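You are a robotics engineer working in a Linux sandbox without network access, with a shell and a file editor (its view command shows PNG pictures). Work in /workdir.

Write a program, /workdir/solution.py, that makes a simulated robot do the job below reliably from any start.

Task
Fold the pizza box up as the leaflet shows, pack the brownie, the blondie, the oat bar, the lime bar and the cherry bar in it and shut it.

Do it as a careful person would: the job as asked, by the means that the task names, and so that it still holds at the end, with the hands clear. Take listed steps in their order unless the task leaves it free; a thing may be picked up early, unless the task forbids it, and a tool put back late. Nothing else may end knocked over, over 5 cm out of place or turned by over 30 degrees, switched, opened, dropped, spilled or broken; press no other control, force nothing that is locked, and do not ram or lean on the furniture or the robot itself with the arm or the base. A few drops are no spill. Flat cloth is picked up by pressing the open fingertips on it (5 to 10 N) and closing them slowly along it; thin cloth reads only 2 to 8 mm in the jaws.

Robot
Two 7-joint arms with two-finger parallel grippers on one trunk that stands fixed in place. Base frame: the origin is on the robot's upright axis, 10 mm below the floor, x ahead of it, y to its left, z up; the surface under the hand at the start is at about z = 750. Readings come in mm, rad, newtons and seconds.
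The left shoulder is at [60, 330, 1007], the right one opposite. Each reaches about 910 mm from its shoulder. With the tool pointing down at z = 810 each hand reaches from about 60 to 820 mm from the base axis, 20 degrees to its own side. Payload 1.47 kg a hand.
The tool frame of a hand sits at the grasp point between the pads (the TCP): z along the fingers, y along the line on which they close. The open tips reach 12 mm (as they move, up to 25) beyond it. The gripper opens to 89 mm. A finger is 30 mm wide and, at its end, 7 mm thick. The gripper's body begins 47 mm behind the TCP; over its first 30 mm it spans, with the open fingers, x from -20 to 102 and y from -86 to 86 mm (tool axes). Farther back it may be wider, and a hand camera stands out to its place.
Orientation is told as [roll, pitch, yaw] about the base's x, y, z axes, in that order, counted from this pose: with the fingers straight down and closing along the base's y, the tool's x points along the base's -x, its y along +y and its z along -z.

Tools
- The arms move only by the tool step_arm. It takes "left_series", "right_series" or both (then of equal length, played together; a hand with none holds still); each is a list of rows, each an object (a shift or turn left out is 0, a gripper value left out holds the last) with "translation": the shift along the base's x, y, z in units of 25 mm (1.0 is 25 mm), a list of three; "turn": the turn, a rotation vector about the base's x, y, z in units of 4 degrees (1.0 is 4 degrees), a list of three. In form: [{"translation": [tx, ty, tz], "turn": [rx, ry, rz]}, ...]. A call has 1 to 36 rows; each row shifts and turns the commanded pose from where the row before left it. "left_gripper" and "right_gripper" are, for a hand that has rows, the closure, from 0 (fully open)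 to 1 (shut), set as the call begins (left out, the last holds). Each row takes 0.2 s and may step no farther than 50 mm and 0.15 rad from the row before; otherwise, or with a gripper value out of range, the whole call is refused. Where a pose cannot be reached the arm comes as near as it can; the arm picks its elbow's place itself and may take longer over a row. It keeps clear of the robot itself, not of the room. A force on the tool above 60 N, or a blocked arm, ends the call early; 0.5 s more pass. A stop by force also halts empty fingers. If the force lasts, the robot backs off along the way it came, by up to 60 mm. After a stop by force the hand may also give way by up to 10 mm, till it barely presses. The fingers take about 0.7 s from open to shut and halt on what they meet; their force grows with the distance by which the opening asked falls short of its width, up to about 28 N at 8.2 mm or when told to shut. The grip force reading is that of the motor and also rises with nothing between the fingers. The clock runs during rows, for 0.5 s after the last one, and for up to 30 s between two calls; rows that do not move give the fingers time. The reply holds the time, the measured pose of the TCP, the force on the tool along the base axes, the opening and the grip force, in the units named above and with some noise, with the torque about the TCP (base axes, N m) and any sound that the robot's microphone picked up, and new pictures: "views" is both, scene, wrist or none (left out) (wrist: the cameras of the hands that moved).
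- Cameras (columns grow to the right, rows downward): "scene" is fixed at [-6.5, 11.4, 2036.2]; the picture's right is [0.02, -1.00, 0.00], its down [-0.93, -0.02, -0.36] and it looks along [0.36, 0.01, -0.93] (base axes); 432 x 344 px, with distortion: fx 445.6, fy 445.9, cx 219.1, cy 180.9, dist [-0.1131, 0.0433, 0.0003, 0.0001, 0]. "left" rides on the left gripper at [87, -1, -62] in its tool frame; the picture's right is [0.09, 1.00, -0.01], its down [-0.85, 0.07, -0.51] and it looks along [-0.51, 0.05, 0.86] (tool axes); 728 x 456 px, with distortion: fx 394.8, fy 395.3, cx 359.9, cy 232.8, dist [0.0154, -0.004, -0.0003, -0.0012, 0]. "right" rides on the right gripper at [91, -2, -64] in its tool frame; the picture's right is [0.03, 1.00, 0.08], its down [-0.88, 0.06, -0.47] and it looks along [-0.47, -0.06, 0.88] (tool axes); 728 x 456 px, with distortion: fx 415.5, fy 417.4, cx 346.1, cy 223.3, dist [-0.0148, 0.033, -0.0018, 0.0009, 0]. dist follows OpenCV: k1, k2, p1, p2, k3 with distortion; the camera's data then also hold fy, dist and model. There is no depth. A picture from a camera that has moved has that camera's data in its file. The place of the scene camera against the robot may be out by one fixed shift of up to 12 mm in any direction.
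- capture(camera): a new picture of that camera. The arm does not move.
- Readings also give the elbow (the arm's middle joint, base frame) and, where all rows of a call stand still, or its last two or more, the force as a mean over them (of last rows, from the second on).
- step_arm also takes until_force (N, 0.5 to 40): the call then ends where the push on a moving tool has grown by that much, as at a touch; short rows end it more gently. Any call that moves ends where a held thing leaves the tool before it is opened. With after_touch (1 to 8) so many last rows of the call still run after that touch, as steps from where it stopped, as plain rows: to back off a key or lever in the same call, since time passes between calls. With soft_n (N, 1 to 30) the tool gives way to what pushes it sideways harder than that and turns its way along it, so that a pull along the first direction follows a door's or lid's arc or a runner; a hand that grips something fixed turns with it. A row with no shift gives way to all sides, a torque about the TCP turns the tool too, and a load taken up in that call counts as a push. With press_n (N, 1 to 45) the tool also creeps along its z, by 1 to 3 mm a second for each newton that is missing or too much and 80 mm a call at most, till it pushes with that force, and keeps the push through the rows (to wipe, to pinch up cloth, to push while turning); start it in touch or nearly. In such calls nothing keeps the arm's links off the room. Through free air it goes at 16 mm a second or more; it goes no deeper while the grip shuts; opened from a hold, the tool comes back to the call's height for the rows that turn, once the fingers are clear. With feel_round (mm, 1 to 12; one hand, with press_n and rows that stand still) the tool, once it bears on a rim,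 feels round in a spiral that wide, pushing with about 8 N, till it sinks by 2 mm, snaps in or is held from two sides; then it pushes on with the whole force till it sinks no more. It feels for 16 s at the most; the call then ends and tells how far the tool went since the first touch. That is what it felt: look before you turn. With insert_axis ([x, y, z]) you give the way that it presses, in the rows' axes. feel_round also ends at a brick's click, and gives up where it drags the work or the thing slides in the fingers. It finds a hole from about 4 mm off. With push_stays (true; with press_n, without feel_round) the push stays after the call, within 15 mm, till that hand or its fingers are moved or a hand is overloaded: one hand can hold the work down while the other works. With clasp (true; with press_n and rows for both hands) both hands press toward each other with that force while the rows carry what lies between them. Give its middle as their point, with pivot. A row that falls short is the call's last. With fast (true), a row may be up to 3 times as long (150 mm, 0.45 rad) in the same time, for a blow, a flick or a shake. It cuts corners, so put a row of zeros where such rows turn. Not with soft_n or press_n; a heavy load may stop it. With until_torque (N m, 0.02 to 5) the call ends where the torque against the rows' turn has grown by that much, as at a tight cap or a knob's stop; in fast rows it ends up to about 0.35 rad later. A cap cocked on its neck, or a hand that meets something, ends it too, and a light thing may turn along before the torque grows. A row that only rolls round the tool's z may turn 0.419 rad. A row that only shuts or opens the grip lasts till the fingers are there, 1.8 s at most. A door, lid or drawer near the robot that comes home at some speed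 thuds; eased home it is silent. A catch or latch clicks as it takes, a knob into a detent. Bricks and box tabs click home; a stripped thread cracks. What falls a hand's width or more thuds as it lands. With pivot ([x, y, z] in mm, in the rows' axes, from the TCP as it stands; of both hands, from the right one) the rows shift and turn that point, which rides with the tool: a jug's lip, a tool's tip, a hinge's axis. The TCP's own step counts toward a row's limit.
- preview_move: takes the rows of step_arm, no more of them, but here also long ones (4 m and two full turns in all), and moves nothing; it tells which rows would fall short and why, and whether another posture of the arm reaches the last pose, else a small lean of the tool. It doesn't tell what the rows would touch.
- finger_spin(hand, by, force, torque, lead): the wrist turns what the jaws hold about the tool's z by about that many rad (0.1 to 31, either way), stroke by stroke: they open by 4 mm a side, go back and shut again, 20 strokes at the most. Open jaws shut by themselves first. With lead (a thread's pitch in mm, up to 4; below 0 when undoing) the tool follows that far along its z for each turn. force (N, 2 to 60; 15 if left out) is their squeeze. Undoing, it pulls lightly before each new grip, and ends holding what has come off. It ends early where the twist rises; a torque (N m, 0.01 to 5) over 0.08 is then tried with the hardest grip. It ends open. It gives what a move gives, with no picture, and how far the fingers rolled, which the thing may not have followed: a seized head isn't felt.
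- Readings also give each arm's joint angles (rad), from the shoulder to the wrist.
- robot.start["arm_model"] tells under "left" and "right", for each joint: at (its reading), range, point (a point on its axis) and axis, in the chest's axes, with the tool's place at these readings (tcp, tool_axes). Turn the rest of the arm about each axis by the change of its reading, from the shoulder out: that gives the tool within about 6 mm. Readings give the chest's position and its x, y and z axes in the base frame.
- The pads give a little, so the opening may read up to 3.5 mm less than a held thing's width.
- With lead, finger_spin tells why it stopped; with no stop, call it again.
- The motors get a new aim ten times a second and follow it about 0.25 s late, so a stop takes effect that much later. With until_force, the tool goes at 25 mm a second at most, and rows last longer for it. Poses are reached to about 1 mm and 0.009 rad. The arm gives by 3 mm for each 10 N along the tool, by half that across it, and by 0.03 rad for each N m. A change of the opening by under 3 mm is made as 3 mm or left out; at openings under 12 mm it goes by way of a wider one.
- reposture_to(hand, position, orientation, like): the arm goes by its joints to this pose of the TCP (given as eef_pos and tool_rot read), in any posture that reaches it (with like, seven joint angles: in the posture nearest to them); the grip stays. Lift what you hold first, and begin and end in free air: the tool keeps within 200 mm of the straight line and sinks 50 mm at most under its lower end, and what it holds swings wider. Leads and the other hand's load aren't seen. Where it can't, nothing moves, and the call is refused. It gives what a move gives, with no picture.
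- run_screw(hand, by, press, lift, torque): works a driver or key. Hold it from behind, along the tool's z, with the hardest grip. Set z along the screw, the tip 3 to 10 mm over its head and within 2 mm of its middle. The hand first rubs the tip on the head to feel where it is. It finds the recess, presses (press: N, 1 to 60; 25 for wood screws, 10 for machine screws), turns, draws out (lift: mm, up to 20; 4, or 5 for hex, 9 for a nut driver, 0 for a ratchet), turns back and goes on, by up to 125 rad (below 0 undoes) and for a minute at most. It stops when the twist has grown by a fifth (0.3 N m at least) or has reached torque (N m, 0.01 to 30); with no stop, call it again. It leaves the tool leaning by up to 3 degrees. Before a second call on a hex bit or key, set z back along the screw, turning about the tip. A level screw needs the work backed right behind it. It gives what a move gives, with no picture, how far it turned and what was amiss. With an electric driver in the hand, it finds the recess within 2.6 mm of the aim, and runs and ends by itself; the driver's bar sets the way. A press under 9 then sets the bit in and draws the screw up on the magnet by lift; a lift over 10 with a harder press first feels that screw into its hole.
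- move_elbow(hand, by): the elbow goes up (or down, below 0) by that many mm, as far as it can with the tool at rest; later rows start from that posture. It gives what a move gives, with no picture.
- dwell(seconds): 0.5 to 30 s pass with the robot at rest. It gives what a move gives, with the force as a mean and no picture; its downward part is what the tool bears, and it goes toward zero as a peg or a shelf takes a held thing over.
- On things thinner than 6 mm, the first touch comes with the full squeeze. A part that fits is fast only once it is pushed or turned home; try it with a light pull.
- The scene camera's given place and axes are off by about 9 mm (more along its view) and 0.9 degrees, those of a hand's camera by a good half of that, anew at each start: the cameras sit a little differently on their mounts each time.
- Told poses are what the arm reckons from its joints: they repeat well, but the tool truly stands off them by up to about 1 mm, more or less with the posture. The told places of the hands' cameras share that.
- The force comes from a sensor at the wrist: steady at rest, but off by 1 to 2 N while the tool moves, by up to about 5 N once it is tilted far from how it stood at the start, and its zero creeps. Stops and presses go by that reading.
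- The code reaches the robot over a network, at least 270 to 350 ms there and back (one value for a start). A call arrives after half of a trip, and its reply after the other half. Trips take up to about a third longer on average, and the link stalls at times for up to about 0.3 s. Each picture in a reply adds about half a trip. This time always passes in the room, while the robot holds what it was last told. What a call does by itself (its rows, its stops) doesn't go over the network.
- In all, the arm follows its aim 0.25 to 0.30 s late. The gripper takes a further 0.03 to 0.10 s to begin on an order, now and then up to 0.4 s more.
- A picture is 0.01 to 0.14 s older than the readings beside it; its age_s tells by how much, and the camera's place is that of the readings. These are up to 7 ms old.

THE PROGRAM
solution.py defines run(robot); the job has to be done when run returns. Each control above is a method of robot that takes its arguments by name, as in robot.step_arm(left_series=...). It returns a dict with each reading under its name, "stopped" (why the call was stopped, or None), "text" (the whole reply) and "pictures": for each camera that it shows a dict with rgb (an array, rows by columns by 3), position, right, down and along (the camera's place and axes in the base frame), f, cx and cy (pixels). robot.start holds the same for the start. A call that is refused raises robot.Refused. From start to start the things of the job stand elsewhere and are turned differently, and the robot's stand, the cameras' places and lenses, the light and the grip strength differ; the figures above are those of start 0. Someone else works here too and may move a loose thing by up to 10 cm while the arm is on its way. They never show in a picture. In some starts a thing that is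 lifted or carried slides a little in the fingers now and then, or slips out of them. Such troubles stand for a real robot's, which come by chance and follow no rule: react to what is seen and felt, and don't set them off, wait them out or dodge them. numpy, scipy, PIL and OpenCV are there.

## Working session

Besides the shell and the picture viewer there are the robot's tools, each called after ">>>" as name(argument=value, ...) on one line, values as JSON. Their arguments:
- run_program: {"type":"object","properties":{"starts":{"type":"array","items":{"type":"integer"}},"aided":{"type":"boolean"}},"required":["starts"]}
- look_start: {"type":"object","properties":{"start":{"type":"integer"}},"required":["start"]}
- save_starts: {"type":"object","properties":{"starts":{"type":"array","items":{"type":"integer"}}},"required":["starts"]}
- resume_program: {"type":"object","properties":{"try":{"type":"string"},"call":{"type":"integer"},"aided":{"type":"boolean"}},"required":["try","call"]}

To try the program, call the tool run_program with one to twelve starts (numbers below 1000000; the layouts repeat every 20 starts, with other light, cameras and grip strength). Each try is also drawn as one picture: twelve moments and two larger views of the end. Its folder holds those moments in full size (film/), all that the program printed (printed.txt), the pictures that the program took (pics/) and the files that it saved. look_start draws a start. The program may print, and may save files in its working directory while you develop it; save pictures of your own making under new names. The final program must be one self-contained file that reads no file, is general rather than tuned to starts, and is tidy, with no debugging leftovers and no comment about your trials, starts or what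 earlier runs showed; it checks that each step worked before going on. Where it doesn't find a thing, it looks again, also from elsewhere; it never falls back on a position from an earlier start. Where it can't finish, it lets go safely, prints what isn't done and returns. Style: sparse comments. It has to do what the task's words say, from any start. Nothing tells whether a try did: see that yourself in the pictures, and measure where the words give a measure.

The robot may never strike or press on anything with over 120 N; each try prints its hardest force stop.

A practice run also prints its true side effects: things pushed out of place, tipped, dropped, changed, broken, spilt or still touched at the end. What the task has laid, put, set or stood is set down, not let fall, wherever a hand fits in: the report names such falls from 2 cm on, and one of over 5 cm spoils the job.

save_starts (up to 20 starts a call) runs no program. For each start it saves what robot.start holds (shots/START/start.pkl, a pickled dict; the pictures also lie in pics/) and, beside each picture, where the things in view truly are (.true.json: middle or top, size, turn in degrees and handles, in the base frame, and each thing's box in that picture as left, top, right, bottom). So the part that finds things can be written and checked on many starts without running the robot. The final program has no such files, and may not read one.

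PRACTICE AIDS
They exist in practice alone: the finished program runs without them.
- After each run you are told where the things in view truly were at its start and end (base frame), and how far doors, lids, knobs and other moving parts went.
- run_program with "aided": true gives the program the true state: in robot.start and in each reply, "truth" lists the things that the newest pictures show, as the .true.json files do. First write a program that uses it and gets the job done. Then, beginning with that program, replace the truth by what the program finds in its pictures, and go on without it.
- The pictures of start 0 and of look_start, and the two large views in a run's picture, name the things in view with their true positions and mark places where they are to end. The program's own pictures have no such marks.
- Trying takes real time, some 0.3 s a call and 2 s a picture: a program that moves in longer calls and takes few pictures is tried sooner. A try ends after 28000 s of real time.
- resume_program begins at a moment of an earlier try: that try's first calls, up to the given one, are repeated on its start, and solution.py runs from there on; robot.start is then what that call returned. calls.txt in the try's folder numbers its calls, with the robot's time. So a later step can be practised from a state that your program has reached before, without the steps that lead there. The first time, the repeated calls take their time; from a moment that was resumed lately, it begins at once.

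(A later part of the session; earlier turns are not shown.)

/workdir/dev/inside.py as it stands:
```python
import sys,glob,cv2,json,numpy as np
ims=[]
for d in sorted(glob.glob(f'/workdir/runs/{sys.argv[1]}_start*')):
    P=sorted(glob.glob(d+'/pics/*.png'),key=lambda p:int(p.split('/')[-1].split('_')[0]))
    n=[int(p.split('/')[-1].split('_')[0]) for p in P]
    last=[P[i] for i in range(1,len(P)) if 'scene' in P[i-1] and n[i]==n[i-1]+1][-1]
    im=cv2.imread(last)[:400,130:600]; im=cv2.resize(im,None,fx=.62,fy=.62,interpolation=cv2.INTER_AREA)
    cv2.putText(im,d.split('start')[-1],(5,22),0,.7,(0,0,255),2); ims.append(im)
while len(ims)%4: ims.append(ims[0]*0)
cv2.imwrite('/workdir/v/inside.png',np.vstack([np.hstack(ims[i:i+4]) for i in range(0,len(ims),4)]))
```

>>> run_program(starts=[148,149,150,151,152,153,154,155,156,157])

```text
start 148: the program ran to its end; ended at 1192 s after 550 calls; force stops 0; side effects: none; picture: runs/156_start148/film.png
truly, at the start (base frame, mm): pizza box middle [389.0, 18.0, 747.0], turned 9.0 degrees; brownie middle [636.0, 197.0, 770.0], turned -163.0 degrees; pizza box inside top [389.0, 20.0, 748.0], turned 9.0 degrees; blondie middle [626.0, 115.0, 769.0], turned -54.0 degrees; oat bar middle [604.0, 22.0, 769.0], turned -64.0 degrees; lime bar middle [595.0, -48.0, 769.0], turned 94.0 degrees; cherry bar middle [575.0, -156.0, 769.0], turned 154.0 degrees; pizza box inner wall middle [416.0, -150.0, 747.0], turned to 0.0 degrees (shut 90.0, open 0.0); pizza box wall top middle [411.0, -123.0, 747.0], turned to -0.0 degrees (shut 90.0, open 0.0); pizza box front wall middle [407.0, -96.0, 747.0], turned to -0.0 degrees (shut 90.0, open 0.0); pizza box right front ear middle [517.0, -80.0, 747.0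], turned to -0.0 degrees (shut 90.0, open 0.0); pizza box right back ear middle [480.0, 149.0, 747.0], turned to 0.0 degrees (shut 90.0, open 0.0); pizza box left front ear middle [298.0, -115.0, 747.0], turned to -0.0 degrees (shut 90.0, open 0.0); pizza box back wall middle [371.0, 133.0, 747.0], turned to -0.0 degrees (shut 90.0, open 0.0); pizza box right lid wing middle [453.0, 261.0, 747.0], turned to 0.0 degrees (shut 90.0, open 0.0); pizza box lid middle [354.0, 242.0, 747.0], turned to 0.0 degrees (shut 90.0, open 0.0)
truly, at the end (base frame, mm): pizza box inside top [378.0, -34.0, 748.0], turned -2.0 degrees; pizza box wall top middle [374.0, -124.0, 795.0], turned to 93.8 degrees (shut 90.0, open 0.0); pizza box front wall middle [374.0, -128.0, 771.0], turned to 89.4 degrees (shut 90.0, open 0.0); pizza box inner wall middle [374.0, -121.0, 771.0], turned to 85.4 degrees (shut 90.0, open 0.0); pizza box lid flap middle [374.0, -116.0, 769.0], turned to 85.1 degrees (shut 90.0, open 0.0); pizza box lid middle [378.0, -29.0, 792.0], turned to 94.6 degrees (shut 90.0, open 0.0); pizza box right lid wing middle [456.0, -35.0, 773.0], turned to 100.1 degrees (shut 90.0, open 0.0); pizza box right side middle [463.0, -39.0, 771.0], turned to 91.2 degrees (shut 90.0, open 0.0); pizza box left lid wing middle [299.0, -28.0, 773.0], turned to 100.3 degrees (shut 90.0, open 0.0); pizza box left side middle [292.0, -33.0, 771.0], turned to 91.5 degrees (shut 90.0, open 0.0); pizza box back wall middle [381.0, 57.0, 771.0], turned to 87.6 degrees (shut 90.0, open 0.0); pulp strainer middle [314.0, -465.0, 759.0], turned -102.0 degrees; marble slab middle [609.0, 21.0, 752.0], turned -99.0 degrees; spouted juice bowl middle [543.0, -495.0, 774.0], turned -41.0 degrees
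truly, parts that move: pizza box inner wall turns from 90 (shut) to 0 (open) degrees: 0 at the start, 0 to 108.3 on the way, 85.4 at the end; pizza box wall top turns from 90 (shut) to 0 (open) degrees: -0 at the start, -0 to 95 on the way, 93.8 at the end; pizza box front wall turns from 90 (shut) to 0 (open) degrees: -0 at the start, -0 to 91.4 on the way, 89.4 at the end; pizza box right front ear turns from 90 (shut) to 0 (open) degrees: -0 at the start, -78.9 to 170.1 on the way, 89.6 at the end; pizza box right back ear turns from 90 (shut) to 0 (open) degrees: 0 at the start, -78.9 to 171 on the way, 91.2 at the end; pizza box left front ear turns from 90 (shut) to 0 (open) degrees: -0 at the start, -78.9 to 172 on the way, 89.6 at the end; pizza box back wall turns from 90 (shut) to 0 (open) degrees: -0 at the start, -0.2 to 90.7 on the way, 87.6 at the end; pizza box right lid wing turns from 90 (shut) to 0 (open) degrees: 0 at the start, 0 to 172 on the way, 100.1 at the end
The box is folded, packed and shut.

start 149: the program ran to its end; ended at 1184 s after 555 calls; force stops 0; side effects: none; picture: runs/156_start149/film.png
truly, at the start (base frame, mm): pizza box middle [427.0, -192.0, 750.0], turned 19.0 degrees; brownie middle [599.0, -97.0, 771.0], turned -114.0 degrees; pizza box inside top [427.0, -190.0, 751.0], turned 19.0 degrees; blondie middle [608.0, -28.0, 770.0], turned -77.0 degrees; oat bar middle [601.0, 47.0, 770.0], turned -170.0 degrees; lime bar middle [626.0, 108.0, 771.0], turned -82.0 degrees; cherry bar middle [627.0, 184.0, 771.0], turned -89.0 degrees; pizza box front wall middle [464.0, -302.0, 750.0], turned to -0.0 degrees (shut 90.0, open 0.0); pizza box wall top middle [473.0, -328.0, 750.0], turned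 to -0.0 degrees (shut 90.0, open 0.0); pizza box inner wall middle [482.0, -353.0, 750.0], turned to 0.0 degrees (shut 90.0, open 0.0); pizza box left front ear middle [360.0, -339.0, 750.0], turned to -0.0 degrees (shut 90.0, open 0.0); pizza box right front ear middle [570.0, -268.0, 750.0], turned to -0.0 degrees (shut 90.0, open 0.0); pizza box left side middle [322.0, -228.0, 750.0], turned to 0.0 degrees (shut 90.0, open 0.0); pizza box right lid wing middle [449.0, 58.0, 750.0], turned to 0.0 degrees (shut 90.0, open 0.0); pizza box right side middle [532.0, -156.0, 750.0], turned to 0.0 degrees (shut 90.0, open 0.0); pizza box lid flap middle [320.0, 122.0, 750.0], turned to 0.0 degrees (shut 90.0, open 0.0)
truly, at the end (base frame, mm): pizza box wall top middle [368.0, -183.0, 798.0], turned to 93.6 degrees (shut 90.0, open 0.0); pizza box front wall middle [368.0, -186.0, 774.0], turned to 89.4 degrees (shut 90.0, open 0.0); pizza box inner wall middle [368.0, -179.0, 774.0], turned to 85.5 degrees (shut 90.0, open 0.0); pizza box lid flap middle [368.0, -175.0, 771.0], turned to 85.2 degrees (shut 90.0, open 0.0); pizza box lid middle [373.0, -87.0, 794.0], turned to 94.5 degrees (shut 90.0, open 0.0); pizza box left lid wing middle [294.0, -86.0, 776.0], turned to 100.3 degrees (shut 90.0, open 0.0); pizza box right lid wing middle [451.0, -94.0, 776.0], turned to 100.2 degrees (shut 90.0, open 0.0); pizza box left side middle [286.0, -90.0, 774.0], turned to 91.5 degrees (shut 90.0, open 0.0); pizza box right side middle [458.0, -98.0, 774.0], turned to 91.5 degrees (shut 90.0, open 0.0); pizza box back wall middle [377.0, -2.0, 774.0], turned to 87.6 degrees (shut 90.0, open 0.0); pulp strainer middle [405.0, -525.0, 760.0], turned -125.0 degrees; marble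 slab middle [611.0, 56.0, 754.0], turned 84.0 degrees; spouted juice bowl middle [557.0, -588.0, 777.0], turned -89.0 degrees
truly, parts that move: pizza box front wall turns from 90 (shut) to 0 (open) degrees: -0 at the start, -0 to 91.3 on the way, 89.4 at the end; pizza box wall top turns from 90 (shut) to 0 (open) degrees: -0 at the start, -0 to 97.9 on the way, 93.6 at the end; pizza box inner wall turns from 90 (shut) to 0 (open) degrees: 0 at the start, 0 to 107.7 on the way, 85.5 at the end; pizza box left front ear turns from 90 (shut) to 0 (open) degrees: -0 at the start, -78.9 to 171.8 on the way, 89.6 at the end; pizza box right front ear turns from 90 (shut) to 0 (open) degrees: -0 at the start, -78.9 to 171.5 on the way, 89.6 at the end; pizza box left side turns from 90 (shut) to 0 (open) degrees: 0 at the start, 0 to 161.3 on the way, 91.5 at the end; pizza box right lid wing turns from 90 (shut) to 0 (open) degrees: 0 at the start, 0 to 172 on the way, 100.2 at the end; pizza box right side turns from 90 (shut) to 0 (open) degrees: 0 at the start, 0 to 161.5 on the way, 91.5 at the end
The box is folded, packed and shut.

start 150: the program ran to its end; ended at 1251 s after 599 calls; force stops 0; side effects: none; picture: runs/156_start150/film.png
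truly, at the start (base frame, mm): pizza box middle [452.0, 169.0, 745.0], turned -22.0 degrees; brownie middle [708.0, -21.0, 766.0], turned 16.0 degrees; pizza box inside top [452.0, 171.0, 747.0], turned -22.0 degrees; blondie middle [700.0, -113.0, 767.0], turned 23.0 degrees; oat bar middle [707.0, 160.0, 767.0], turned 1.0 degrees; lime bar middle [691.0, -182.0, 767.0], turned -70.0 degrees; cherry bar middle [689.0, 66.0, 767.0], turned -95.0 degrees; pizza box right back ear middle [597.0, 235.0, 745.0], turned to 0.0 degrees (shut 90.0, open 0.0); pizza box back wall middle [495.0, 277.0, 745.0], turned to -0.0 degrees (shut 90.0, open 0.0); pizza box right side middle [555.0, 128.0, 745.0], turned to 0.0 degrees (shut 90.0, open 0.0); pizza box right lid wing middle [631.0, 345.0, 745.0], turned to 0.0 degrees (shut 90.0, open 0.0); pizza box lid middle [536.0, 379.0, 745.0], turned to 0.0 degrees (shut 90.0, open 0.0); pizza box left back ear middle [392.0, 317.0, 745.0], turned to 0.0 degrees (shut 90.0, open 0.0); pizza box left side middle [349.0, 210.0, 745.0], turned to 0.0 degrees (shut 90.0, open 0.0); drip dish middle [412.0, -579.0, 752.0], turned -35.0 degrees; pizza box right front ear middle [511.0, 19.0, 745.0], turned to -0.0 degrees (shut 90.0, open 0.0)
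truly, at the end (base frame, mm): pizza box inside top [439.0, 25.0, 747.0], turned 6.0 degrees; pizza box wall top middle [449.0, -65.0, 793.0], turned to 93.7 degrees (shut 90.0, open 0.0); pizza box front wall middle [449.0, -68.0, 769.0], turned to 89.4 degrees (shut 90.0, open 0.0); pizza box inner wall middle [448.0, -61.0, 769.0], turned to 85.4 degrees (shut 90.0, open 0.0); pizza box lid flap middle [448.0, -57.0, 767.0], turned to 85.1 degrees (shut 90.0, open 0.0); pizza box lid middle [438.0, 30.0, 790.0], turned to 94.6 degrees (shut 90.0, open 0.0); pizza box right lid wing middle [517.0, 36.0, 771.0], turned to 100.2 degrees (shut 90.0, open 0.0); pizza box left lid wing middle [360.0, 19.0, 771.0], turned to 100.1 degrees (shut 90.0, open 0.0); pizza box right side middle [525.0, 32.0, 769.0], turned to 91.1 degrees (shut 90.0, open 0.0); pizza box left side middle [354.0, 14.0, 769.0], turned to 91.0 degrees (shut 90.0, open 0.0); pizza box back wall middle [429.0, 115.0, 769.0], turned to 87.6 degrees (shut 90.0, open 0.0); marble slab middle [698.0, -13.0, 750.0], turned 91.0 degrees; pulp strainer middle [502.0, -400.0, 757.0], turned -63.0 degrees
truly, parts that move: pizza box right back ear turns from 90 (shut) to 0 (open) degrees: 0 at the start, -78.9 to 171.1 on the way, 89.7 at the end; pizza box back wall turns from 90 (shut) to 0 (open) degrees: -0 at the start, -0.2 to 90.7 on the way, 87.6 at the end; pizza box right side turns from 90 (shut) to 0 (open) degrees: 0 at the start, 0 to 161.5 on the way, 91.1 at the end; pizza box right lid wing turns from 90 (shut) to 0 (open) degrees: 0 at the start, 0 to 172 on the way, 100.2 at the end; pizza box lid turns from 90 (shut) to 0 (open) degrees: 0 at the start, -0.2 to 94.6 on the way, 94.6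 at the end; pizza box left back ear turns from 90 (shut) to 0 (open) degrees: 0 at the start, -78.9 to 171.9 on the way, 89.8 at the end; pizza box left side turns from 90 (shut) to 0 (open) degrees: 0 at the start, 0 to 161.2 on the way, 91 at the end; pizza box right front ear turns from 90 (shut) to 0 (open) degrees: -0 at the start, -78.9 to 170 on the way, 89.6 at the end
pack bar 5: no more bars are to be seen
The box is folded, packed and shut.

start 151: the program ran to its end; ended at 1162 s after 555 calls; force stops 0; side effects: none; picture: runs/156_start151/film.png
truly, at the start (base frame, mm): pizza box middle [351.0, -15.0, 740.0], turned -5.0 degrees; brownie middle [575.0, 11.0, 763.0], turned -156.0 degrees; pizza box inside top [351.0, -13.0, 742.0], turned -5.0 degrees; blondie middle [595.0, 83.0, 763.0], turned -14.0 degrees; oat bar middle [615.0, 151.0, 762.0], turned 73.0 degrees; lime bar middle [541.0, -174.0, 762.0], turned -5.0 degrees; cherry bar middle [573.0, -89.0, 762.0], turned -163.0 degrees; pizza box right front ear middle [451.0, -141.0, 740.0], turned to -0.0 degrees (shut 90.0, open 0.0); pizza box back wall middle [361.0, 101.0, 740.0], turned to -0.0 degrees (shut 90.0, open 0.0); pizza box wall top middle [339.0, -157.0, 740.0], turned to -0.0 degrees (shut 90.0, open 0.0); pizza box inner wall middle [337.0, -184.0, 740.0], turned to 0.0 degrees (shut 90.0, open 0.0); pizza box front wall middle [341.0, -130.0, 740.0], turned to -0.0 degrees (shut 90.0, open 0.0); pizza box lid middle [370.0, 211.0, 740.0], turned to 0.0 degrees (shut 90.0, open 0.0); pizza box right back ear middle [471.0, 91.0, 740.0], turned to 0.0 degrees (shut 90.0, open 0.0); pizza box left back ear middle [251.0, 109.0, 740.0], turned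 to 0.0 degrees (shut 90.0, open 0.0); pizza box right lid wing middle [471.0, 206.0, 740.0], turned to 0.0 degrees (shut 90.0, open 0.0)
truly, at the end (base frame, mm): pizza box inside top [364.0, -29.0, 742.0], turned -4.0 degrees; pizza box wall top middle [358.0, -119.0, 788.0], turned to 93.3 degrees (shut 90.0, open 0.0); pizza box front wall middle [358.0, -122.0, 764.0], turned to 89.4 degrees (shut 90.0, open 0.0); pizza box inner wall middle [358.0, -115.0, 764.0], turned to 85.8 degrees (shut 90.0, open 0.0); pizza box lid flap middle [358.0, -111.0, 762.0], turned to 85.1 degrees (shut 90.0, open 0.0); pizza box lid middle [364.0, -24.0, 785.0], turned to 94.6 degrees (shut 90.0, open 0.0); pizza box right lid wing middle [443.0, -31.0, 766.0], turned to 100.0 degrees (shut 90.0, open 0.0); pizza box left lid wing middle [285.0, -21.0, 766.0], turned to 100.0 degrees (shut 90.0, open 0.0); pizza box right side middle [449.0, -36.0, 764.0], turned to 91.4 degrees (shut 90.0, open 0.0); pizza box left side middle [278.0, -25.0, 764.0], turned to 91.5 degrees (shut 90.0, open 0.0); pizza box back wall middle [370.0, 62.0, 764.0], turned to 87.6 degrees (shut 90.0, open 0.0); marble slab middle [581.0, -2.0, 745.0], turned -99.0 degrees; pulp strainer middle [290.0, -549.0, 752.0], turned -139.0 degrees
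truly, parts that move: pizza box right front ear turns from 90 (shut) to 0 (open) degrees: -0 at the start, -78.9 to 171.1 on the way, 89.6 at the end; pizza box back wall turns from 90 (shut) to 0 (open) degrees: -0 at the start, -0.2 to 90.7 on the way, 87.6 at the end; pizza box wall top turns from 90 (shut) to 0 (open) degrees: -0 at the start, -0 to 95.1 on the way, 93.3 at the end; pizza box inner wall turns from 90 (shut) to 0 (open) degrees: 0 at the start, 0 to 109.2 on the way, 85.8 at the end; pizza box front wall turns from 90 (shut) to 0 (open) degrees: -0 at the start, -0 to 91.3 on the way, 89.4 at the end; pizza box lid turns from 90 (shut) to 0 (open) degrees: 0 at the start, -0.2 to 94.6 on the way, 94.6 at the end; pizza box right back ear turns from 90 (shut) to 0 (open) degrees: 0 at the start, -78.9 to 170.9 on the way, 92.3 at the end; pizza box left back ear turns from 90 (shut) to 0 (open) degrees: 0 at the start, -78.9 to 170.6 on the way, 92.4 at the end
The box is folded, packed and shut.

start 152: the program ran to its end; ended at 1237 s after 588 calls; force stops 0; side effects: none; picture: runs/156_start152/film.png
truly, at the start (base frame, mm): pizza box middle [392.0, -59.0, 735.0], turned 177.0 degrees; brownie middle [580.0, 125.0, 757.0], turned 120.0 degrees; pizza box inside top [391.0, -60.0, 737.0], turned 177.0 degrees; blondie middle [631.0, -26.0, 757.0], turned -138.0 degrees; oat bar middle [608.0, 39.0, 756.0], turned -92.0 degrees; lime bar middle [553.0, 210.0, 757.0], turned 129.0 degrees; cherry bar middle [652.0, -105.0, 757.0], turned -38.0 degrees; pizza box inner wall middle [401.0, 111.0, 735.0], turned to 0.0 degrees (shut 90.0, open 0.0); pizza box wall top middle [399.0, 84.0, 735.0], turned to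 -0.0 degrees (shut 90.0, open 0.0); pizza box front wall middle [398.0, 57.0, 735.0], turned to -0.0 degrees (shut 90.0, open 0.0); pizza box left front ear middle [508.0, 53.0, 735.0], turned to -0.0 degrees (shut 90.0, open 0.0); pizza box back wall middle [385.0, -174.0, 735.0], turned to -0.0 degrees (shut 90.0, open 0.0); pizza box right front ear middle [288.0, 65.0, 735.0], turned to -0.0 degrees (shut 90.0, open 0.0); pizza box left back ear middle [495.0, -180.0, 735.0], turned to 0.0 degrees (shut 90.0, open 0.0); pizza box lid middle [379.0, -285.0, 735.0], turned to 0.0 degrees (shut 90.0, open 0.0); pizza box left lid wing middle [479.0, -293.0, 735.0], turned to 0.0 degrees (shut 90.0, open 0.0)
truly, at the end (base frame, mm): pizza box inside top [377.0, 34.0, 737.0], turned -180.0 degrees; pizza box wall top middle [376.0, 124.0, 783.0], turned to 93.6 degrees (shut 90.0, open 0.0); pizza box front wall middle [376.0, 127.0, 759.0], turned to 89.4 degrees (shut 90.0, open 0.0); pizza box inner wall middle [376.0, 120.0, 759.0], turned to 85.6 degrees (shut 90.0, open 0.0); pizza box lid flap middle [376.0, 115.0, 757.0], turned to 85.0 degrees (shut 90.0, open 0.0); pizza box lid middle [377.0, 28.0, 780.0], turned to 94.6 degrees (shut 90.0, open 0.0); pizza box right lid wing middle [298.0, 30.0, 761.0], turned to 100.1 degrees (shut 90.0, open 0.0); pizza box left lid wing middle [456.0, 31.0, 761.0], turned to 100.1 degrees (shut 90.0, open 0.0); pizza box right side middle [291.0, 35.0, 759.0], turned to 90.8 degrees (shut 90.0, open 0.0); pizza box left side middle [463.0, 36.0, 759.0], turned to 91.1 degrees (shut 90.0, open 0.0); pizza box back wall middle [378.0, -57.0, 759.0], turned to 87.6 degrees (shut 90.0, open 0.0); marble slab middle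 [613.0, 40.0, 740.0], turned -74.0 degrees
truly, parts that move: pizza box inner wall turns from 90 (shut) to 0 (open) degrees: 0 at the start, 0 to 109 on the way, 85.6 at the end; pizza box wall top turns from 90 (shut) to 0 (open) degrees: -0 at the start, -0 to 95.1 on the way, 93.6 at the end; pizza box front wall turns from 90 (shut) to 0 (open) degrees: -0 at the start, -0 to 91.3 on the way, 89.4 at the end; pizza box left front ear turns from 90 (shut) to 0 (open) degrees: -0 at the start, -78.9 to 169.7 on the way, 89.6 at the end; pizza box back wall turns from 90 (shut) to 0 (open) degrees: -0 at the start, -0.2 to 90.7 on the way, 87.6 at the end; pizza box right front ear turns from 90 (shut) to 0 (open) degrees: -0 at the start, -78.9 to 172 on the way, 89.6 at the end; pizza box left back ear turns from 90 (shut) to 0 (open) degrees: 0 at the start, -78.9 to 170.2 on the way, 89.9 at the end; pizza box lid turns from 90 (shut) to 0 (open) degrees: 0 at the start, -0.3 to 94.6 on the way, 94.6 at the end
The box is folded, packed and shut.

start 153: the program ran to its end; ended at 1204 s after 598 calls; force stops 0; side effects: brownie broken; blondie broken; picture: runs/156_start153/film.png
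truly, at the start (base frame, mm): pizza box middle [380.0, -63.0, 732.0], turned -5.0 degrees; brownie middle [650.0, 147.0, 754.0], turned -28.0 degrees; pizza box inside top [380.0, -61.0, 733.0], turned -5.0 degrees; blondie middle [621.0, -104.0, 753.0], turned -115.0 degrees; oat bar middle [628.0, -31.0, 754.0], turned -113.0 degrees; lime bar middle [638.0, 56.0, 753.0], turned -81.0 degrees; cherry bar middle [610.0, -183.0, 753.0], turned -163.0 degrees; pizza box back wall middle [390.0, 52.0, 732.0], turned to -0.0 degrees (shut 90.0, open 0.0); pizza box lid middle [400.0, 162.0, 732.0], turned to 0.0 degrees (shut 90.0, open 0.0); pizza box front wall middle [370.0, -179.0, 732.0], turned to -0.0 degrees (shut 90.0, open 0.0); pizza box right front ear middle [480.0, -190.0, 732.0], turned to -0.0 degrees (shut 90.0, open 0.0); pizza box wall top middle [368.0, -206.0, 732.0], turned to -0.0 degrees (shut 90.0, open 0.0); pizza box inner wall middle [365.0, -233.0, 732.0], turned to 0.0 degrees (shut 90.0, open 0.0); pizza box left back ear middle [280.0, 61.0, 732.0], turned to 0.0 degrees (shut 90.0, open 0.0); pizza box left lid wing middle [300.0, 174.0, 732.0], turned to 0.0 degrees (shut 90.0, open 0.0); pizza box right lid wing middle [500.0, 157.0, 732.0], turned to 0.0 degrees (shut 90.0, open 0.0)
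truly, at the end (base frame, mm): pizza box inside top [405.0, -47.0, 733.0], turned 0.0 degrees; pizza box wall top middle [405.0, -137.0, 780.0], turned to 93.7 degrees (shut 90.0, open 0.0); pizza box front wall middle [405.0, -140.0, 756.0], turned to 89.4 degrees (shut 90.0, open 0.0); pizza box inner wall middle [405.0, -133.0, 756.0], turned to 85.4 degrees (shut 90.0, open 0.0); pizza box lid flap middle [405.0, -129.0, 754.0], turned to 85.1 degrees (shut 90.0, open 0.0); pizza box lid middle [405.0, -42.0, 777.0], turned to 94.6 degrees (shut 90.0, open 0.0); pizza box left lid wing middle [326.0, -44.0, 758.0], turned to 100.1 degrees (shut 90.0, open 0.0); pizza box right lid wing middle [484.0, -44.0, 758.0], turned to 100.0 degrees (shut 90.0, open 0.0); pizza box left side middle [319.0, -49.0, 756.0], turned to 91.4 degrees (shut 90.0, open 0.0); pizza box right side middle [491.0, -49.0, 756.0], turned to 91.5 degrees (shut 90.0, open 0.0); pizza box back wall middle [405.0, 44.0, 756.0], turned to 87.6 degrees (shut 90.0, open 0.0); marble slab middle [632.0, -19.0, 736.0], turned -98.0 degrees
truly, parts that move: pizza box back wall turns from 90 (shut) to 0 (open) degrees: -0 at the start, -0.2 to 90.7 on the way, 87.6 at the end; pizza box lid turns from 90 (shut) to 0 (open) degrees: 0 at the start, -1.1 to 94.6 on the way, 94.6 at the end; pizza box front wall turns from 90 (shut) to 0 (open) degrees: -0 at the start, -0 to 91.3 on the way, 89.4 at the end; pizza box right front ear turns from 90 (shut) to 0 (open) degrees: -0 at the start, -78.9 to 170.7 on the way, 89.6 at the end; pizza box wall top turns from 90 (shut) to 0 (open) degrees: -0 at the start, -0 to 95 on the way, 93.7 at the end; pizza box inner wall turns from 90 (shut) to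 0 (open) degrees: 0 at the start, 0 to 109 on the way, 85.4 at the end; pizza box left back ear turns from 90 (shut) to 0 (open) degrees: 0 at the start, -78.9 to 168.4 on the way, 91.7 at the end; pizza box left lid wing turns from 90 (shut) to 0 (open) degrees: 0 at the start, 0 to 172 on the way, 100.1 at the end
The box is folded, packed and shut.

start 154: the program ran to its end; ended at 1228 s after 554 calls; force stops 0; side effects: none; picture: runs/156_start154/film.png
truly, at the start (base frame, mm): pizza box middle [407.0, -77.0, 748.0], turned -2.0 degrees; brownie middle [594.0, 142.0, 771.0], turned -101.0 degrees; pizza box inside top [407.0, -75.0, 750.0], turned -2.0 degrees; blondie middle [578.0, 237.0, 770.0], turned -127.0 degrees; oat bar middle [615.0, 74.0, 771.0], turned 76.0 degrees; lime bar middle [614.0, 0.0, 770.0], turned 39.0 degrees; cherry bar middle [637.0, -84.0, 770.0], turned 149.0 degrees; pizza box front wall middle [403.0, -193.0, 748.0], turned to -0.0 degrees (shut 90.0, open 0.0); pizza box right side middle [517.0, -80.0, 748.0], turned to 0.0 degrees (shut 90.0, open 0.0); pizza box right front ear middle [514.0, -198.0, 748.0], turned to -0.0 degrees (shut 90.0, open 0.0); pizza box wall top middle [403.0, -220.0, 748.0], turned to -0.0 degrees (shut 90.0, open 0.0); pizza box inner wall middle [402.0, -247.0, 748.0], turned to 0.0 degrees (shut 90.0, open 0.0); pizza box lid flap middle [416.0, 255.0, 748.0], turned to 0.0 degrees (shut 90.0, open 0.0); pizza box lid middle [413.0, 149.0, 748.0], turned to 0.0 degrees (shut 90.0, open 0.0); pizza box left side middle [296.0, -74.0, 748.0], turned to 0.0 degrees (shut 90.0, open 0.0); pizza box left front ear middle [293.0, -191.0, 748.0], turned to -0.0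 degrees (shut 90.0, open 0.0)
truly, at the end (base frame, mm): pizza box inside top [397.0, -20.0, 750.0], turned 3.0 degrees; pizza box wall top middle [401.0, -110.0, 796.0], turned to 93.5 degrees (shut 90.0, open 0.0); pizza box front wall middle [402.0, -113.0, 773.0], turned to 89.4 degrees (shut 90.0, open 0.0); pizza box inner wall middle [401.0, -106.0, 772.0], turned to 85.6 degrees (shut 90.0, open 0.0); pizza box lid flap middle [401.0, -102.0, 770.0], turned to 85.2 degrees (shut 90.0, open 0.0); pizza box lid middle [396.0, -15.0, 793.0], turned to 94.5 degrees (shut 90.0, open 0.0); pizza box left lid wing middle [318.0, -21.0, 775.0], turned to 100.2 degrees (shut 90.0, open 0.0); pizza box right lid wing middle [475.0, -13.0, 775.0], turned to 100.2 degrees (shut 90.0, open 0.0); pizza box left side middle [311.0, -26.0, 773.0], turned to 91.5 degrees (shut 90.0, open 0.0); pizza box right side middle [483.0, -17.0, 773.0], turned to 91.5 degrees (shut 90.0, open 0.0); pizza box back wall middle [392.0, 71.0, 773.0], turned to 87.6 degrees (shut 90.0, open 0.0); pulp strainer middle [413.0, -446.0, 761.0], turned -89.0 degrees; marble slab middle [610.0, 64.0, 753.0], turned -82.0 degrees; box leaflet middle [782.0, -10.0, 880.0], turned -85.0 degrees
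truly, parts that move: pizza box front wall turns from 90 (shut) to 0 (open) degrees: -0 at the start, -0 to 91.3 on the way, 89.4 at the end; pizza box right side turns from 90 (shut) to 0 (open) degrees: 0 at the start, 0 to 161.5 on the way, 91.5 at the end; pizza box right front ear turns from 90 (shut) to 0 (open) degrees: -0 at the start, -78.9 to 169.7 on the way, 89.6 at the end; pizza box wall top turns from 90 (shut) to 0 (open) degrees: -0 at the start, -0 to 95 on the way, 93.5 at the end; pizza box inner wall turns from 90 (shut) to 0 (open) degrees: 0 at the start, 0 to 108.9 on the way, 85.6 at the end; pizza box lid flap turns from 90 (shut) to 0 (open) degrees: 0 at the start, 0 to 102.5 on the way, 85.2 at the end; pizza box lid turns from 90 (shut) to 0 (open) degrees: 0 at the start, 0 to 94.5 on the way, 94.5 at the end; pizza box left side turns from 90 (shut) to 0 (open) degrees: 0 at the start, 0 to 161.4 on the way, 91.5 at the end
The box is folded, packed and shut.

start 155: the program ran to its end; ended at 1224 s after 549 calls; force stops 0; side effects: none; picture: runs/156_start155/film.png
truly, at the start (base frame, mm): pizza box middle [476.0, -203.0, 741.0], turned 11.0 degrees; brownie middle [639.0, 401.0, 761.0], turned 38.0 degrees; pizza box inside top [476.0, -201.0, 742.0], turned 11.0 degrees; blondie middle [635.0, 323.0, 761.0], turned -64.0 degrees; oat bar middle [627.0, 108.0, 762.0], turned -30.0 degrees; lime bar middle [629.0, 181.0, 761.0], turned -4.0 degrees; cherry bar middle [630.0, 255.0, 761.0], turned -63.0 degrees; pizza box back wall middle [454.0, -89.0, 741.0], turned to -0.0 degrees (shut 90.0, open 0.0); pizza box left back ear middle [346.0, -110.0, 741.0], turned to 0.0 degrees (shut 90.0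, open 0.0); pizza box right back ear middle [563.0, -69.0, 741.0], turned to 0.0 degrees (shut 90.0, open 0.0); pizza box lid middle [434.0, 19.0, 741.0], turned to 0.0 degrees (shut 90.0, open 0.0); pizza box left side middle [367.0, -224.0, 741.0], turned to 0.0 degrees (shut 90.0, open 0.0); pizza box right side middle [585.0, -182.0, 741.0], turned to 0.0 degrees (shut 90.0, open 0.0); pizza box lid flap middle [414.0, 123.0, 741.0], turned to 0.0 degrees (shut 90.0, open 0.0); pizza box left lid wing middle [334.0, 4.0, 741.0], turned to 0.0 degrees (shut 90.0, open 0.0); pizza box right lid wing middle [532.0, 41.0, 741.0], turned to 0.0 degrees (shut 90.0, open 0.0)
truly, at the end (base frame, mm): pizza box inside top [422.0, -37.0, 742.0], turned 2.0 degrees; pizza box wall top middle [425.0, -127.0, 788.0], turned to 93.9 degrees (shut 90.0, open 0.0); pizza box front wall middle [425.0, -131.0, 765.0], turned to 89.4 degrees (shut 90.0, open 0.0); pizza box inner wall middle [425.0, -123.0, 764.0], turned to 85.3 degrees (shut 90.0, open 0.0); pizza box lid flap middle [425.0, -119.0, 762.0], turned to 85.1 degrees (shut 90.0, open 0.0); pizza box lid middle [422.0, -32.0, 785.0], turned to 94.6 degrees (shut 90.0, open 0.0); pizza box right lid wing middle [501.0, -32.0, 767.0], turned to 100.2 degrees (shut 90.0, open 0.0); pizza box left lid wing middle [343.0, -37.0, 767.0], turned to 100.2 degrees (shut 90.0, open 0.0); pizza box left side middle [336.0, -41.0, 765.0], turned to 91.5 degrees (shut 90.0, open 0.0); pizza box right side middle [508.0, -36.0, 765.0], turned to 91.2 degrees (shut 90.0, open 0.0); pizza box back wall middle [419.0, 54.0, 765.0], turned to 87.6 degrees (shut 90.0, open 0.0); marble slab middle [627.0, 247.0, 745.0], turned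 -93.0 degrees; pulp strainer middle [422.0, -518.0, 751.0], turned -104.0 degrees
truly, parts that move: pizza box back wall turns from 90 (shut) to 0 (open) degrees: -0 at the start, -0.2 to 90.7 on the way, 87.6 at the end; pizza box left back ear turns from 90 (shut) to 0 (open) degrees: 0 at the start, -78.9 to 171.3 on the way, 90 at the end; pizza box right back ear turns from 90 (shut) to 0 (open) degrees: 0 at the start, -78.9 to 171.1 on the way, 89.7 at the end; pizza box lid turns from 90 (shut) to 0 (open) degrees: 0 at the start, -0.8 to 94.6 on the way, 94.6 at the end; pizza box left side turns from 90 (shut) to 0 (open) degrees: 0 at the start, 0 to 161.3 on the way, 91.5 at the end; pizza box right side turns from 90 (shut) to 0 (open) degrees: 0 at the start, 0 to 161.6 on the way, 91.2 at the end; pizza box lid flap turns from 90 (shut) to 0 (open) degrees: 0 at the start, 0 to 97.5 on the way, 85.1 at the end; pizza box left lid wing turns from 90 (shut) to 0 (open) degrees: 0 at the start, 0 to 172 on the way, 100.2 at the end
The box is folded, packed and shut.

start 156: the program ran to its end; ended at 1268 s after 585 calls; force stops 1, the hardest at 60 N; side effects: none; picture: runs/156_start156/film.png
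truly, at the start (base frame, mm): pizza box middle [428.0, 35.0, 744.0], turned 19.0 degrees; brownie middle [663.0, 83.0, 765.0], turned -87.0 degrees; pizza box inside top [427.0, 37.0, 745.0], turned 19.0 degrees; blondie middle [614.0, -161.0, 765.0], turned -144.0 degrees; oat bar middle [648.0, -3.0, 764.0], turned 9.0 degrees; lime bar middle [636.0, -77.0, 765.0], turned 114.0 degrees; cherry bar middle [682.0, 167.0, 765.0], turned -36.0 degrees; pizza box inner wall middle [484.0, -125.0, 744.0], turned to 0.0 degrees (shut 90.0, open 0.0); pizza box wall top middle [475.0, -100.0, 744.0], turned to -0.0 degrees (shut 90.0, open 0.0); pizza box front wall middle [466.0, -74.0, 744.0], turned to -0.0 degrees (shut 90.0, open 0.0); pizza box left front ear middle [362.0, -112.0, 744.0], turned to -0.0 degrees (shut 90.0, open 0.0); pizza box back wall middle [389.0, 145.0, 744.0], turned to -0.0 degrees (shut 90.0, open 0.0); pizza box right back ear middle [494.0, 180.0, 744.0], turned to 0.0 degrees (shut 90.0, open 0.0); pizza box right side middle [532.0, 72.0, 744.0], turned to 0.0 degrees (shut 90.0, open 0.0); pizza box lid middle [353.0, 249.0, 744.0], turned to 0.0 degrees (shut 90.0, open 0.0); pizza box right front ear middle [571.0, -39.0, 744.0], turned to -0.0 degrees (shut 90.0, open 0.0)
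truly, at the end (base frame, mm): pizza box inside top [408.0, -26.0, 745.0], turned -9.0 degrees; pizza box wall top middle [394.0, -115.0, 792.0], turned to 93.8 degrees (shut 90.0, open 0.0); pizza box front wall middle [394.0, -119.0, 768.0], turned to 89.4 degrees (shut 90.0, open 0.0); pizza box inner wall middle [395.0, -112.0, 768.0], turned to 85.4 degrees (shut 90.0, open 0.0); pizza box lid flap middle [396.0, -107.0, 766.0], turned to 85.1 degrees (shut 90.0, open 0.0); pizza box lid middle [409.0, -21.0, 788.0], turned to 94.6 degrees (shut 90.0, open 0.0); pizza box right lid wing middle [487.0, -36.0, 770.0], turned to 100.2 degrees (shut 90.0, open 0.0); pizza box left lid wing middle [331.0, -11.0, 770.0], turned to 99.8 degrees (shut 90.0, open 0.0); pizza box right side middle [493.0, -41.0, 768.0], turned to 91.3 degrees (shut 90.0, open 0.0); pizza box left side middle [323.0, -14.0, 768.0], turned to 91.5 degrees (shut 90.0, open 0.0); pizza box back wall middle [423.0, 64.0, 768.0], turned to 87.6 degrees (shut 90.0, open 0.0); pulp strainer middle [456.0, -442.0, 756.0], turned -121.0 degrees; marble slab middle [644.0, -11.0, 748.0], turned -101.0 degrees
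truly, parts that move: pizza box inner wall turns from 90 (shut) to 0 (open) degrees: 0 at the start, 0 to 105.5 on the way, 85.4 at the end; pizza box wall top turns from 90 (shut) to 0 (open) degrees: -0 at the start, -0 to 95 on the way, 93.8 at the end; pizza box front wall turns from 90 (shut) to 0 (open) degrees: -0 at the start, -0 to 91.3 on the way, 89.4 at the end; pizza box left front ear turns from 90 (shut) to 0 (open) degrees: -0 at the start, -78.9 to 172 on the way, 89.6 at the end; pizza box back wall turns from 90 (shut) to 0 (open) degrees: -0 at the start, -0.2 to 91 on the way, 87.6 at the end; pizza box right back ear turns from 90 (shut) to 0 (open) degrees: 0 at the start, -78.9 to 171.2 on the way, 92.4 at the end; pizza box right side turns from 90 (shut) to 0 (open) degrees: 0 at the start, 0 to 161.7 on the way, 91.3 at the end; pizza box lid turns from 90 (shut) to 0 (open) degrees: 0 at the start, -1 to 94.6 on the way, 94.6 at the end
lock the inner wall: the inner wall did not reach its slots
The box is folded, packed and shut.

start 157: the program ran to its end; ended at 1194 s after 567 calls; force stops 0; side effects: none; picture: runs/156_start157/film.png
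truly, at the start (base frame, mm): pizza box middle [600.0, -281.0, 736.0], turned 10.0 degrees; brownie middle [778.0, -100.0, 758.0], turned -178.0 degrees; pizza box inside top [600.0, -279.0, 737.0], turned 10.0 degrees; blondie middle [714.0, 157.0, 756.0], turned -58.0 degrees; oat bar middle [723.0, 75.0, 757.0], turned 106.0 degrees; lime bar middle [685.0, 239.0, 756.0], turned -97.0 degrees; cherry bar middle [732.0, 1.0, 756.0], turned -165.0 degrees; pizza box left side middle [491.0, -300.0, 736.0], turned to 0.0 degrees (shut 90.0, open 0.0); pizza box left back ear middle [471.0, -187.0, 736.0], turned to 0.0 degrees (shut 90.0, open 0.0); pizza box back wall middle [580.0, -167.0, 736.0], turned to -0.0 degrees (shut 90.0, open 0.0); pizza box lid flap middle [542.0, 46.0, 736.0], turned to 0.0 degrees (shut 90.0, open 0.0); pizza box left front ear middle [512.0, -416.0, 736.0], turned to -0.0 degrees (shut 90.0, open 0.0); pizza box front wall middle [620.0, -395.0, 736.0], turned to -0.0 degrees (shut 90.0, open 0.0); pizza box right side middle [709.0, -262.0, 736.0], turned to 0.0 degrees (shut 90.0, open 0.0); pizza box left lid wing middle [461.0, -73.0, 736.0], turned to 0.0 degrees (shut 90.0, open 0.0); pizza box right back ear middle [689.0, -148.0, 736.0], turned to 0.0 degrees (shut 90.0, open 0.0)
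truly, at the end (base frame, mm): pizza box inside top [487.0, -64.0, 737.0], turned 3.0 degrees; pizza box wall top middle [491.0, -154.0, 784.0], turned to 94.3 degrees (shut 90.0, open 0.0); pizza box front wall middle [491.0, -157.0, 760.0], turned to 89.4 degrees (shut 90.0, open 0.0); pizza box inner wall middle [491.0, -150.0, 760.0], turned to 84.9 degrees (shut 90.0, open 0.0); pizza box lid flap middle [490.0, -145.0, 758.0], turned to 85.1 degrees (shut 90.0, open 0.0); pizza box lid middle [486.0, -58.0, 781.0], turned to 94.6 degrees (shut 90.0, open 0.0); pizza box left lid wing middle [408.0, -64.0, 762.0], turned to 100.1 degrees (shut 90.0, open 0.0); pizza box left side middle [401.0, -69.0, 760.0], turned to 91.1 degrees (shut 90.0, open 0.0); pizza box right lid wing middle [565.0, -57.0, 762.0], turned to 99.9 degrees (shut 90.0, open 0.0); pizza box right side middle [572.0, -61.0, 760.0], turned to 91.5 degrees (shut 90.0, open 0.0); pizza box back wall middle [482.0, 27.0, 760.0], turned to 87.6 degrees (shut 90.0, open 0.0); marble slab middle [730.0, 69.0, 740.0], turned -74.0 degrees
truly, parts that move: pizza box left side turns from 90 (shut) to 0 (open) degrees: 0 at the start, -0.2 to 160.9 on the way, 91.1 at the end; pizza box left back ear turns from 90 (shut) to 0 (open) degrees: 0 at the start, -78.5 to 172 on the way, 91.2 at the end; pizza box back wall turns from 90 (shut) to 0 (open) degrees: -0 at the start, -0.2 to 90.7 on the way, 87.6 at the end; pizza box lid flap turns from 90 (shut) to 0 (open) degrees: 0 at the start, 0 to 99.7 on the way, 85.1 at the end; pizza box left front ear turns from 90 (shut) to 0 (open) degrees: -0 at the start, -78.6 to 172 on the way, 89.6 at the end; pizza box front wall turns from 90 (shut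) to 0 (open) degrees: -0 at the start, -0 to 91.3 on the way, 89.4 at the end; pizza box right side turns from 90 (shut) to 0 (open) degrees: 0 at the start, 0 to 161.6 on the way, 91.5 at the end; pizza box left lid wing turns from 90 (shut) to 0 (open) degrees: 0 at the start, -0.2 to 172 on the way, 100.1 at the end
The box is folded, packed and shut.
```

```bash
cd /workdir && cmp solution.py dev/final_156.py && echo same && python3 dev/inside.py 156; ls runs | tail -15
```

```text
same
151_start5
152_start128
153_start128
154_start128
155_start128
156_start148
156_start149
156_start150
156_start151
156_start152
156_start153
156_start154
156_start155
156_start156
156_start157
```

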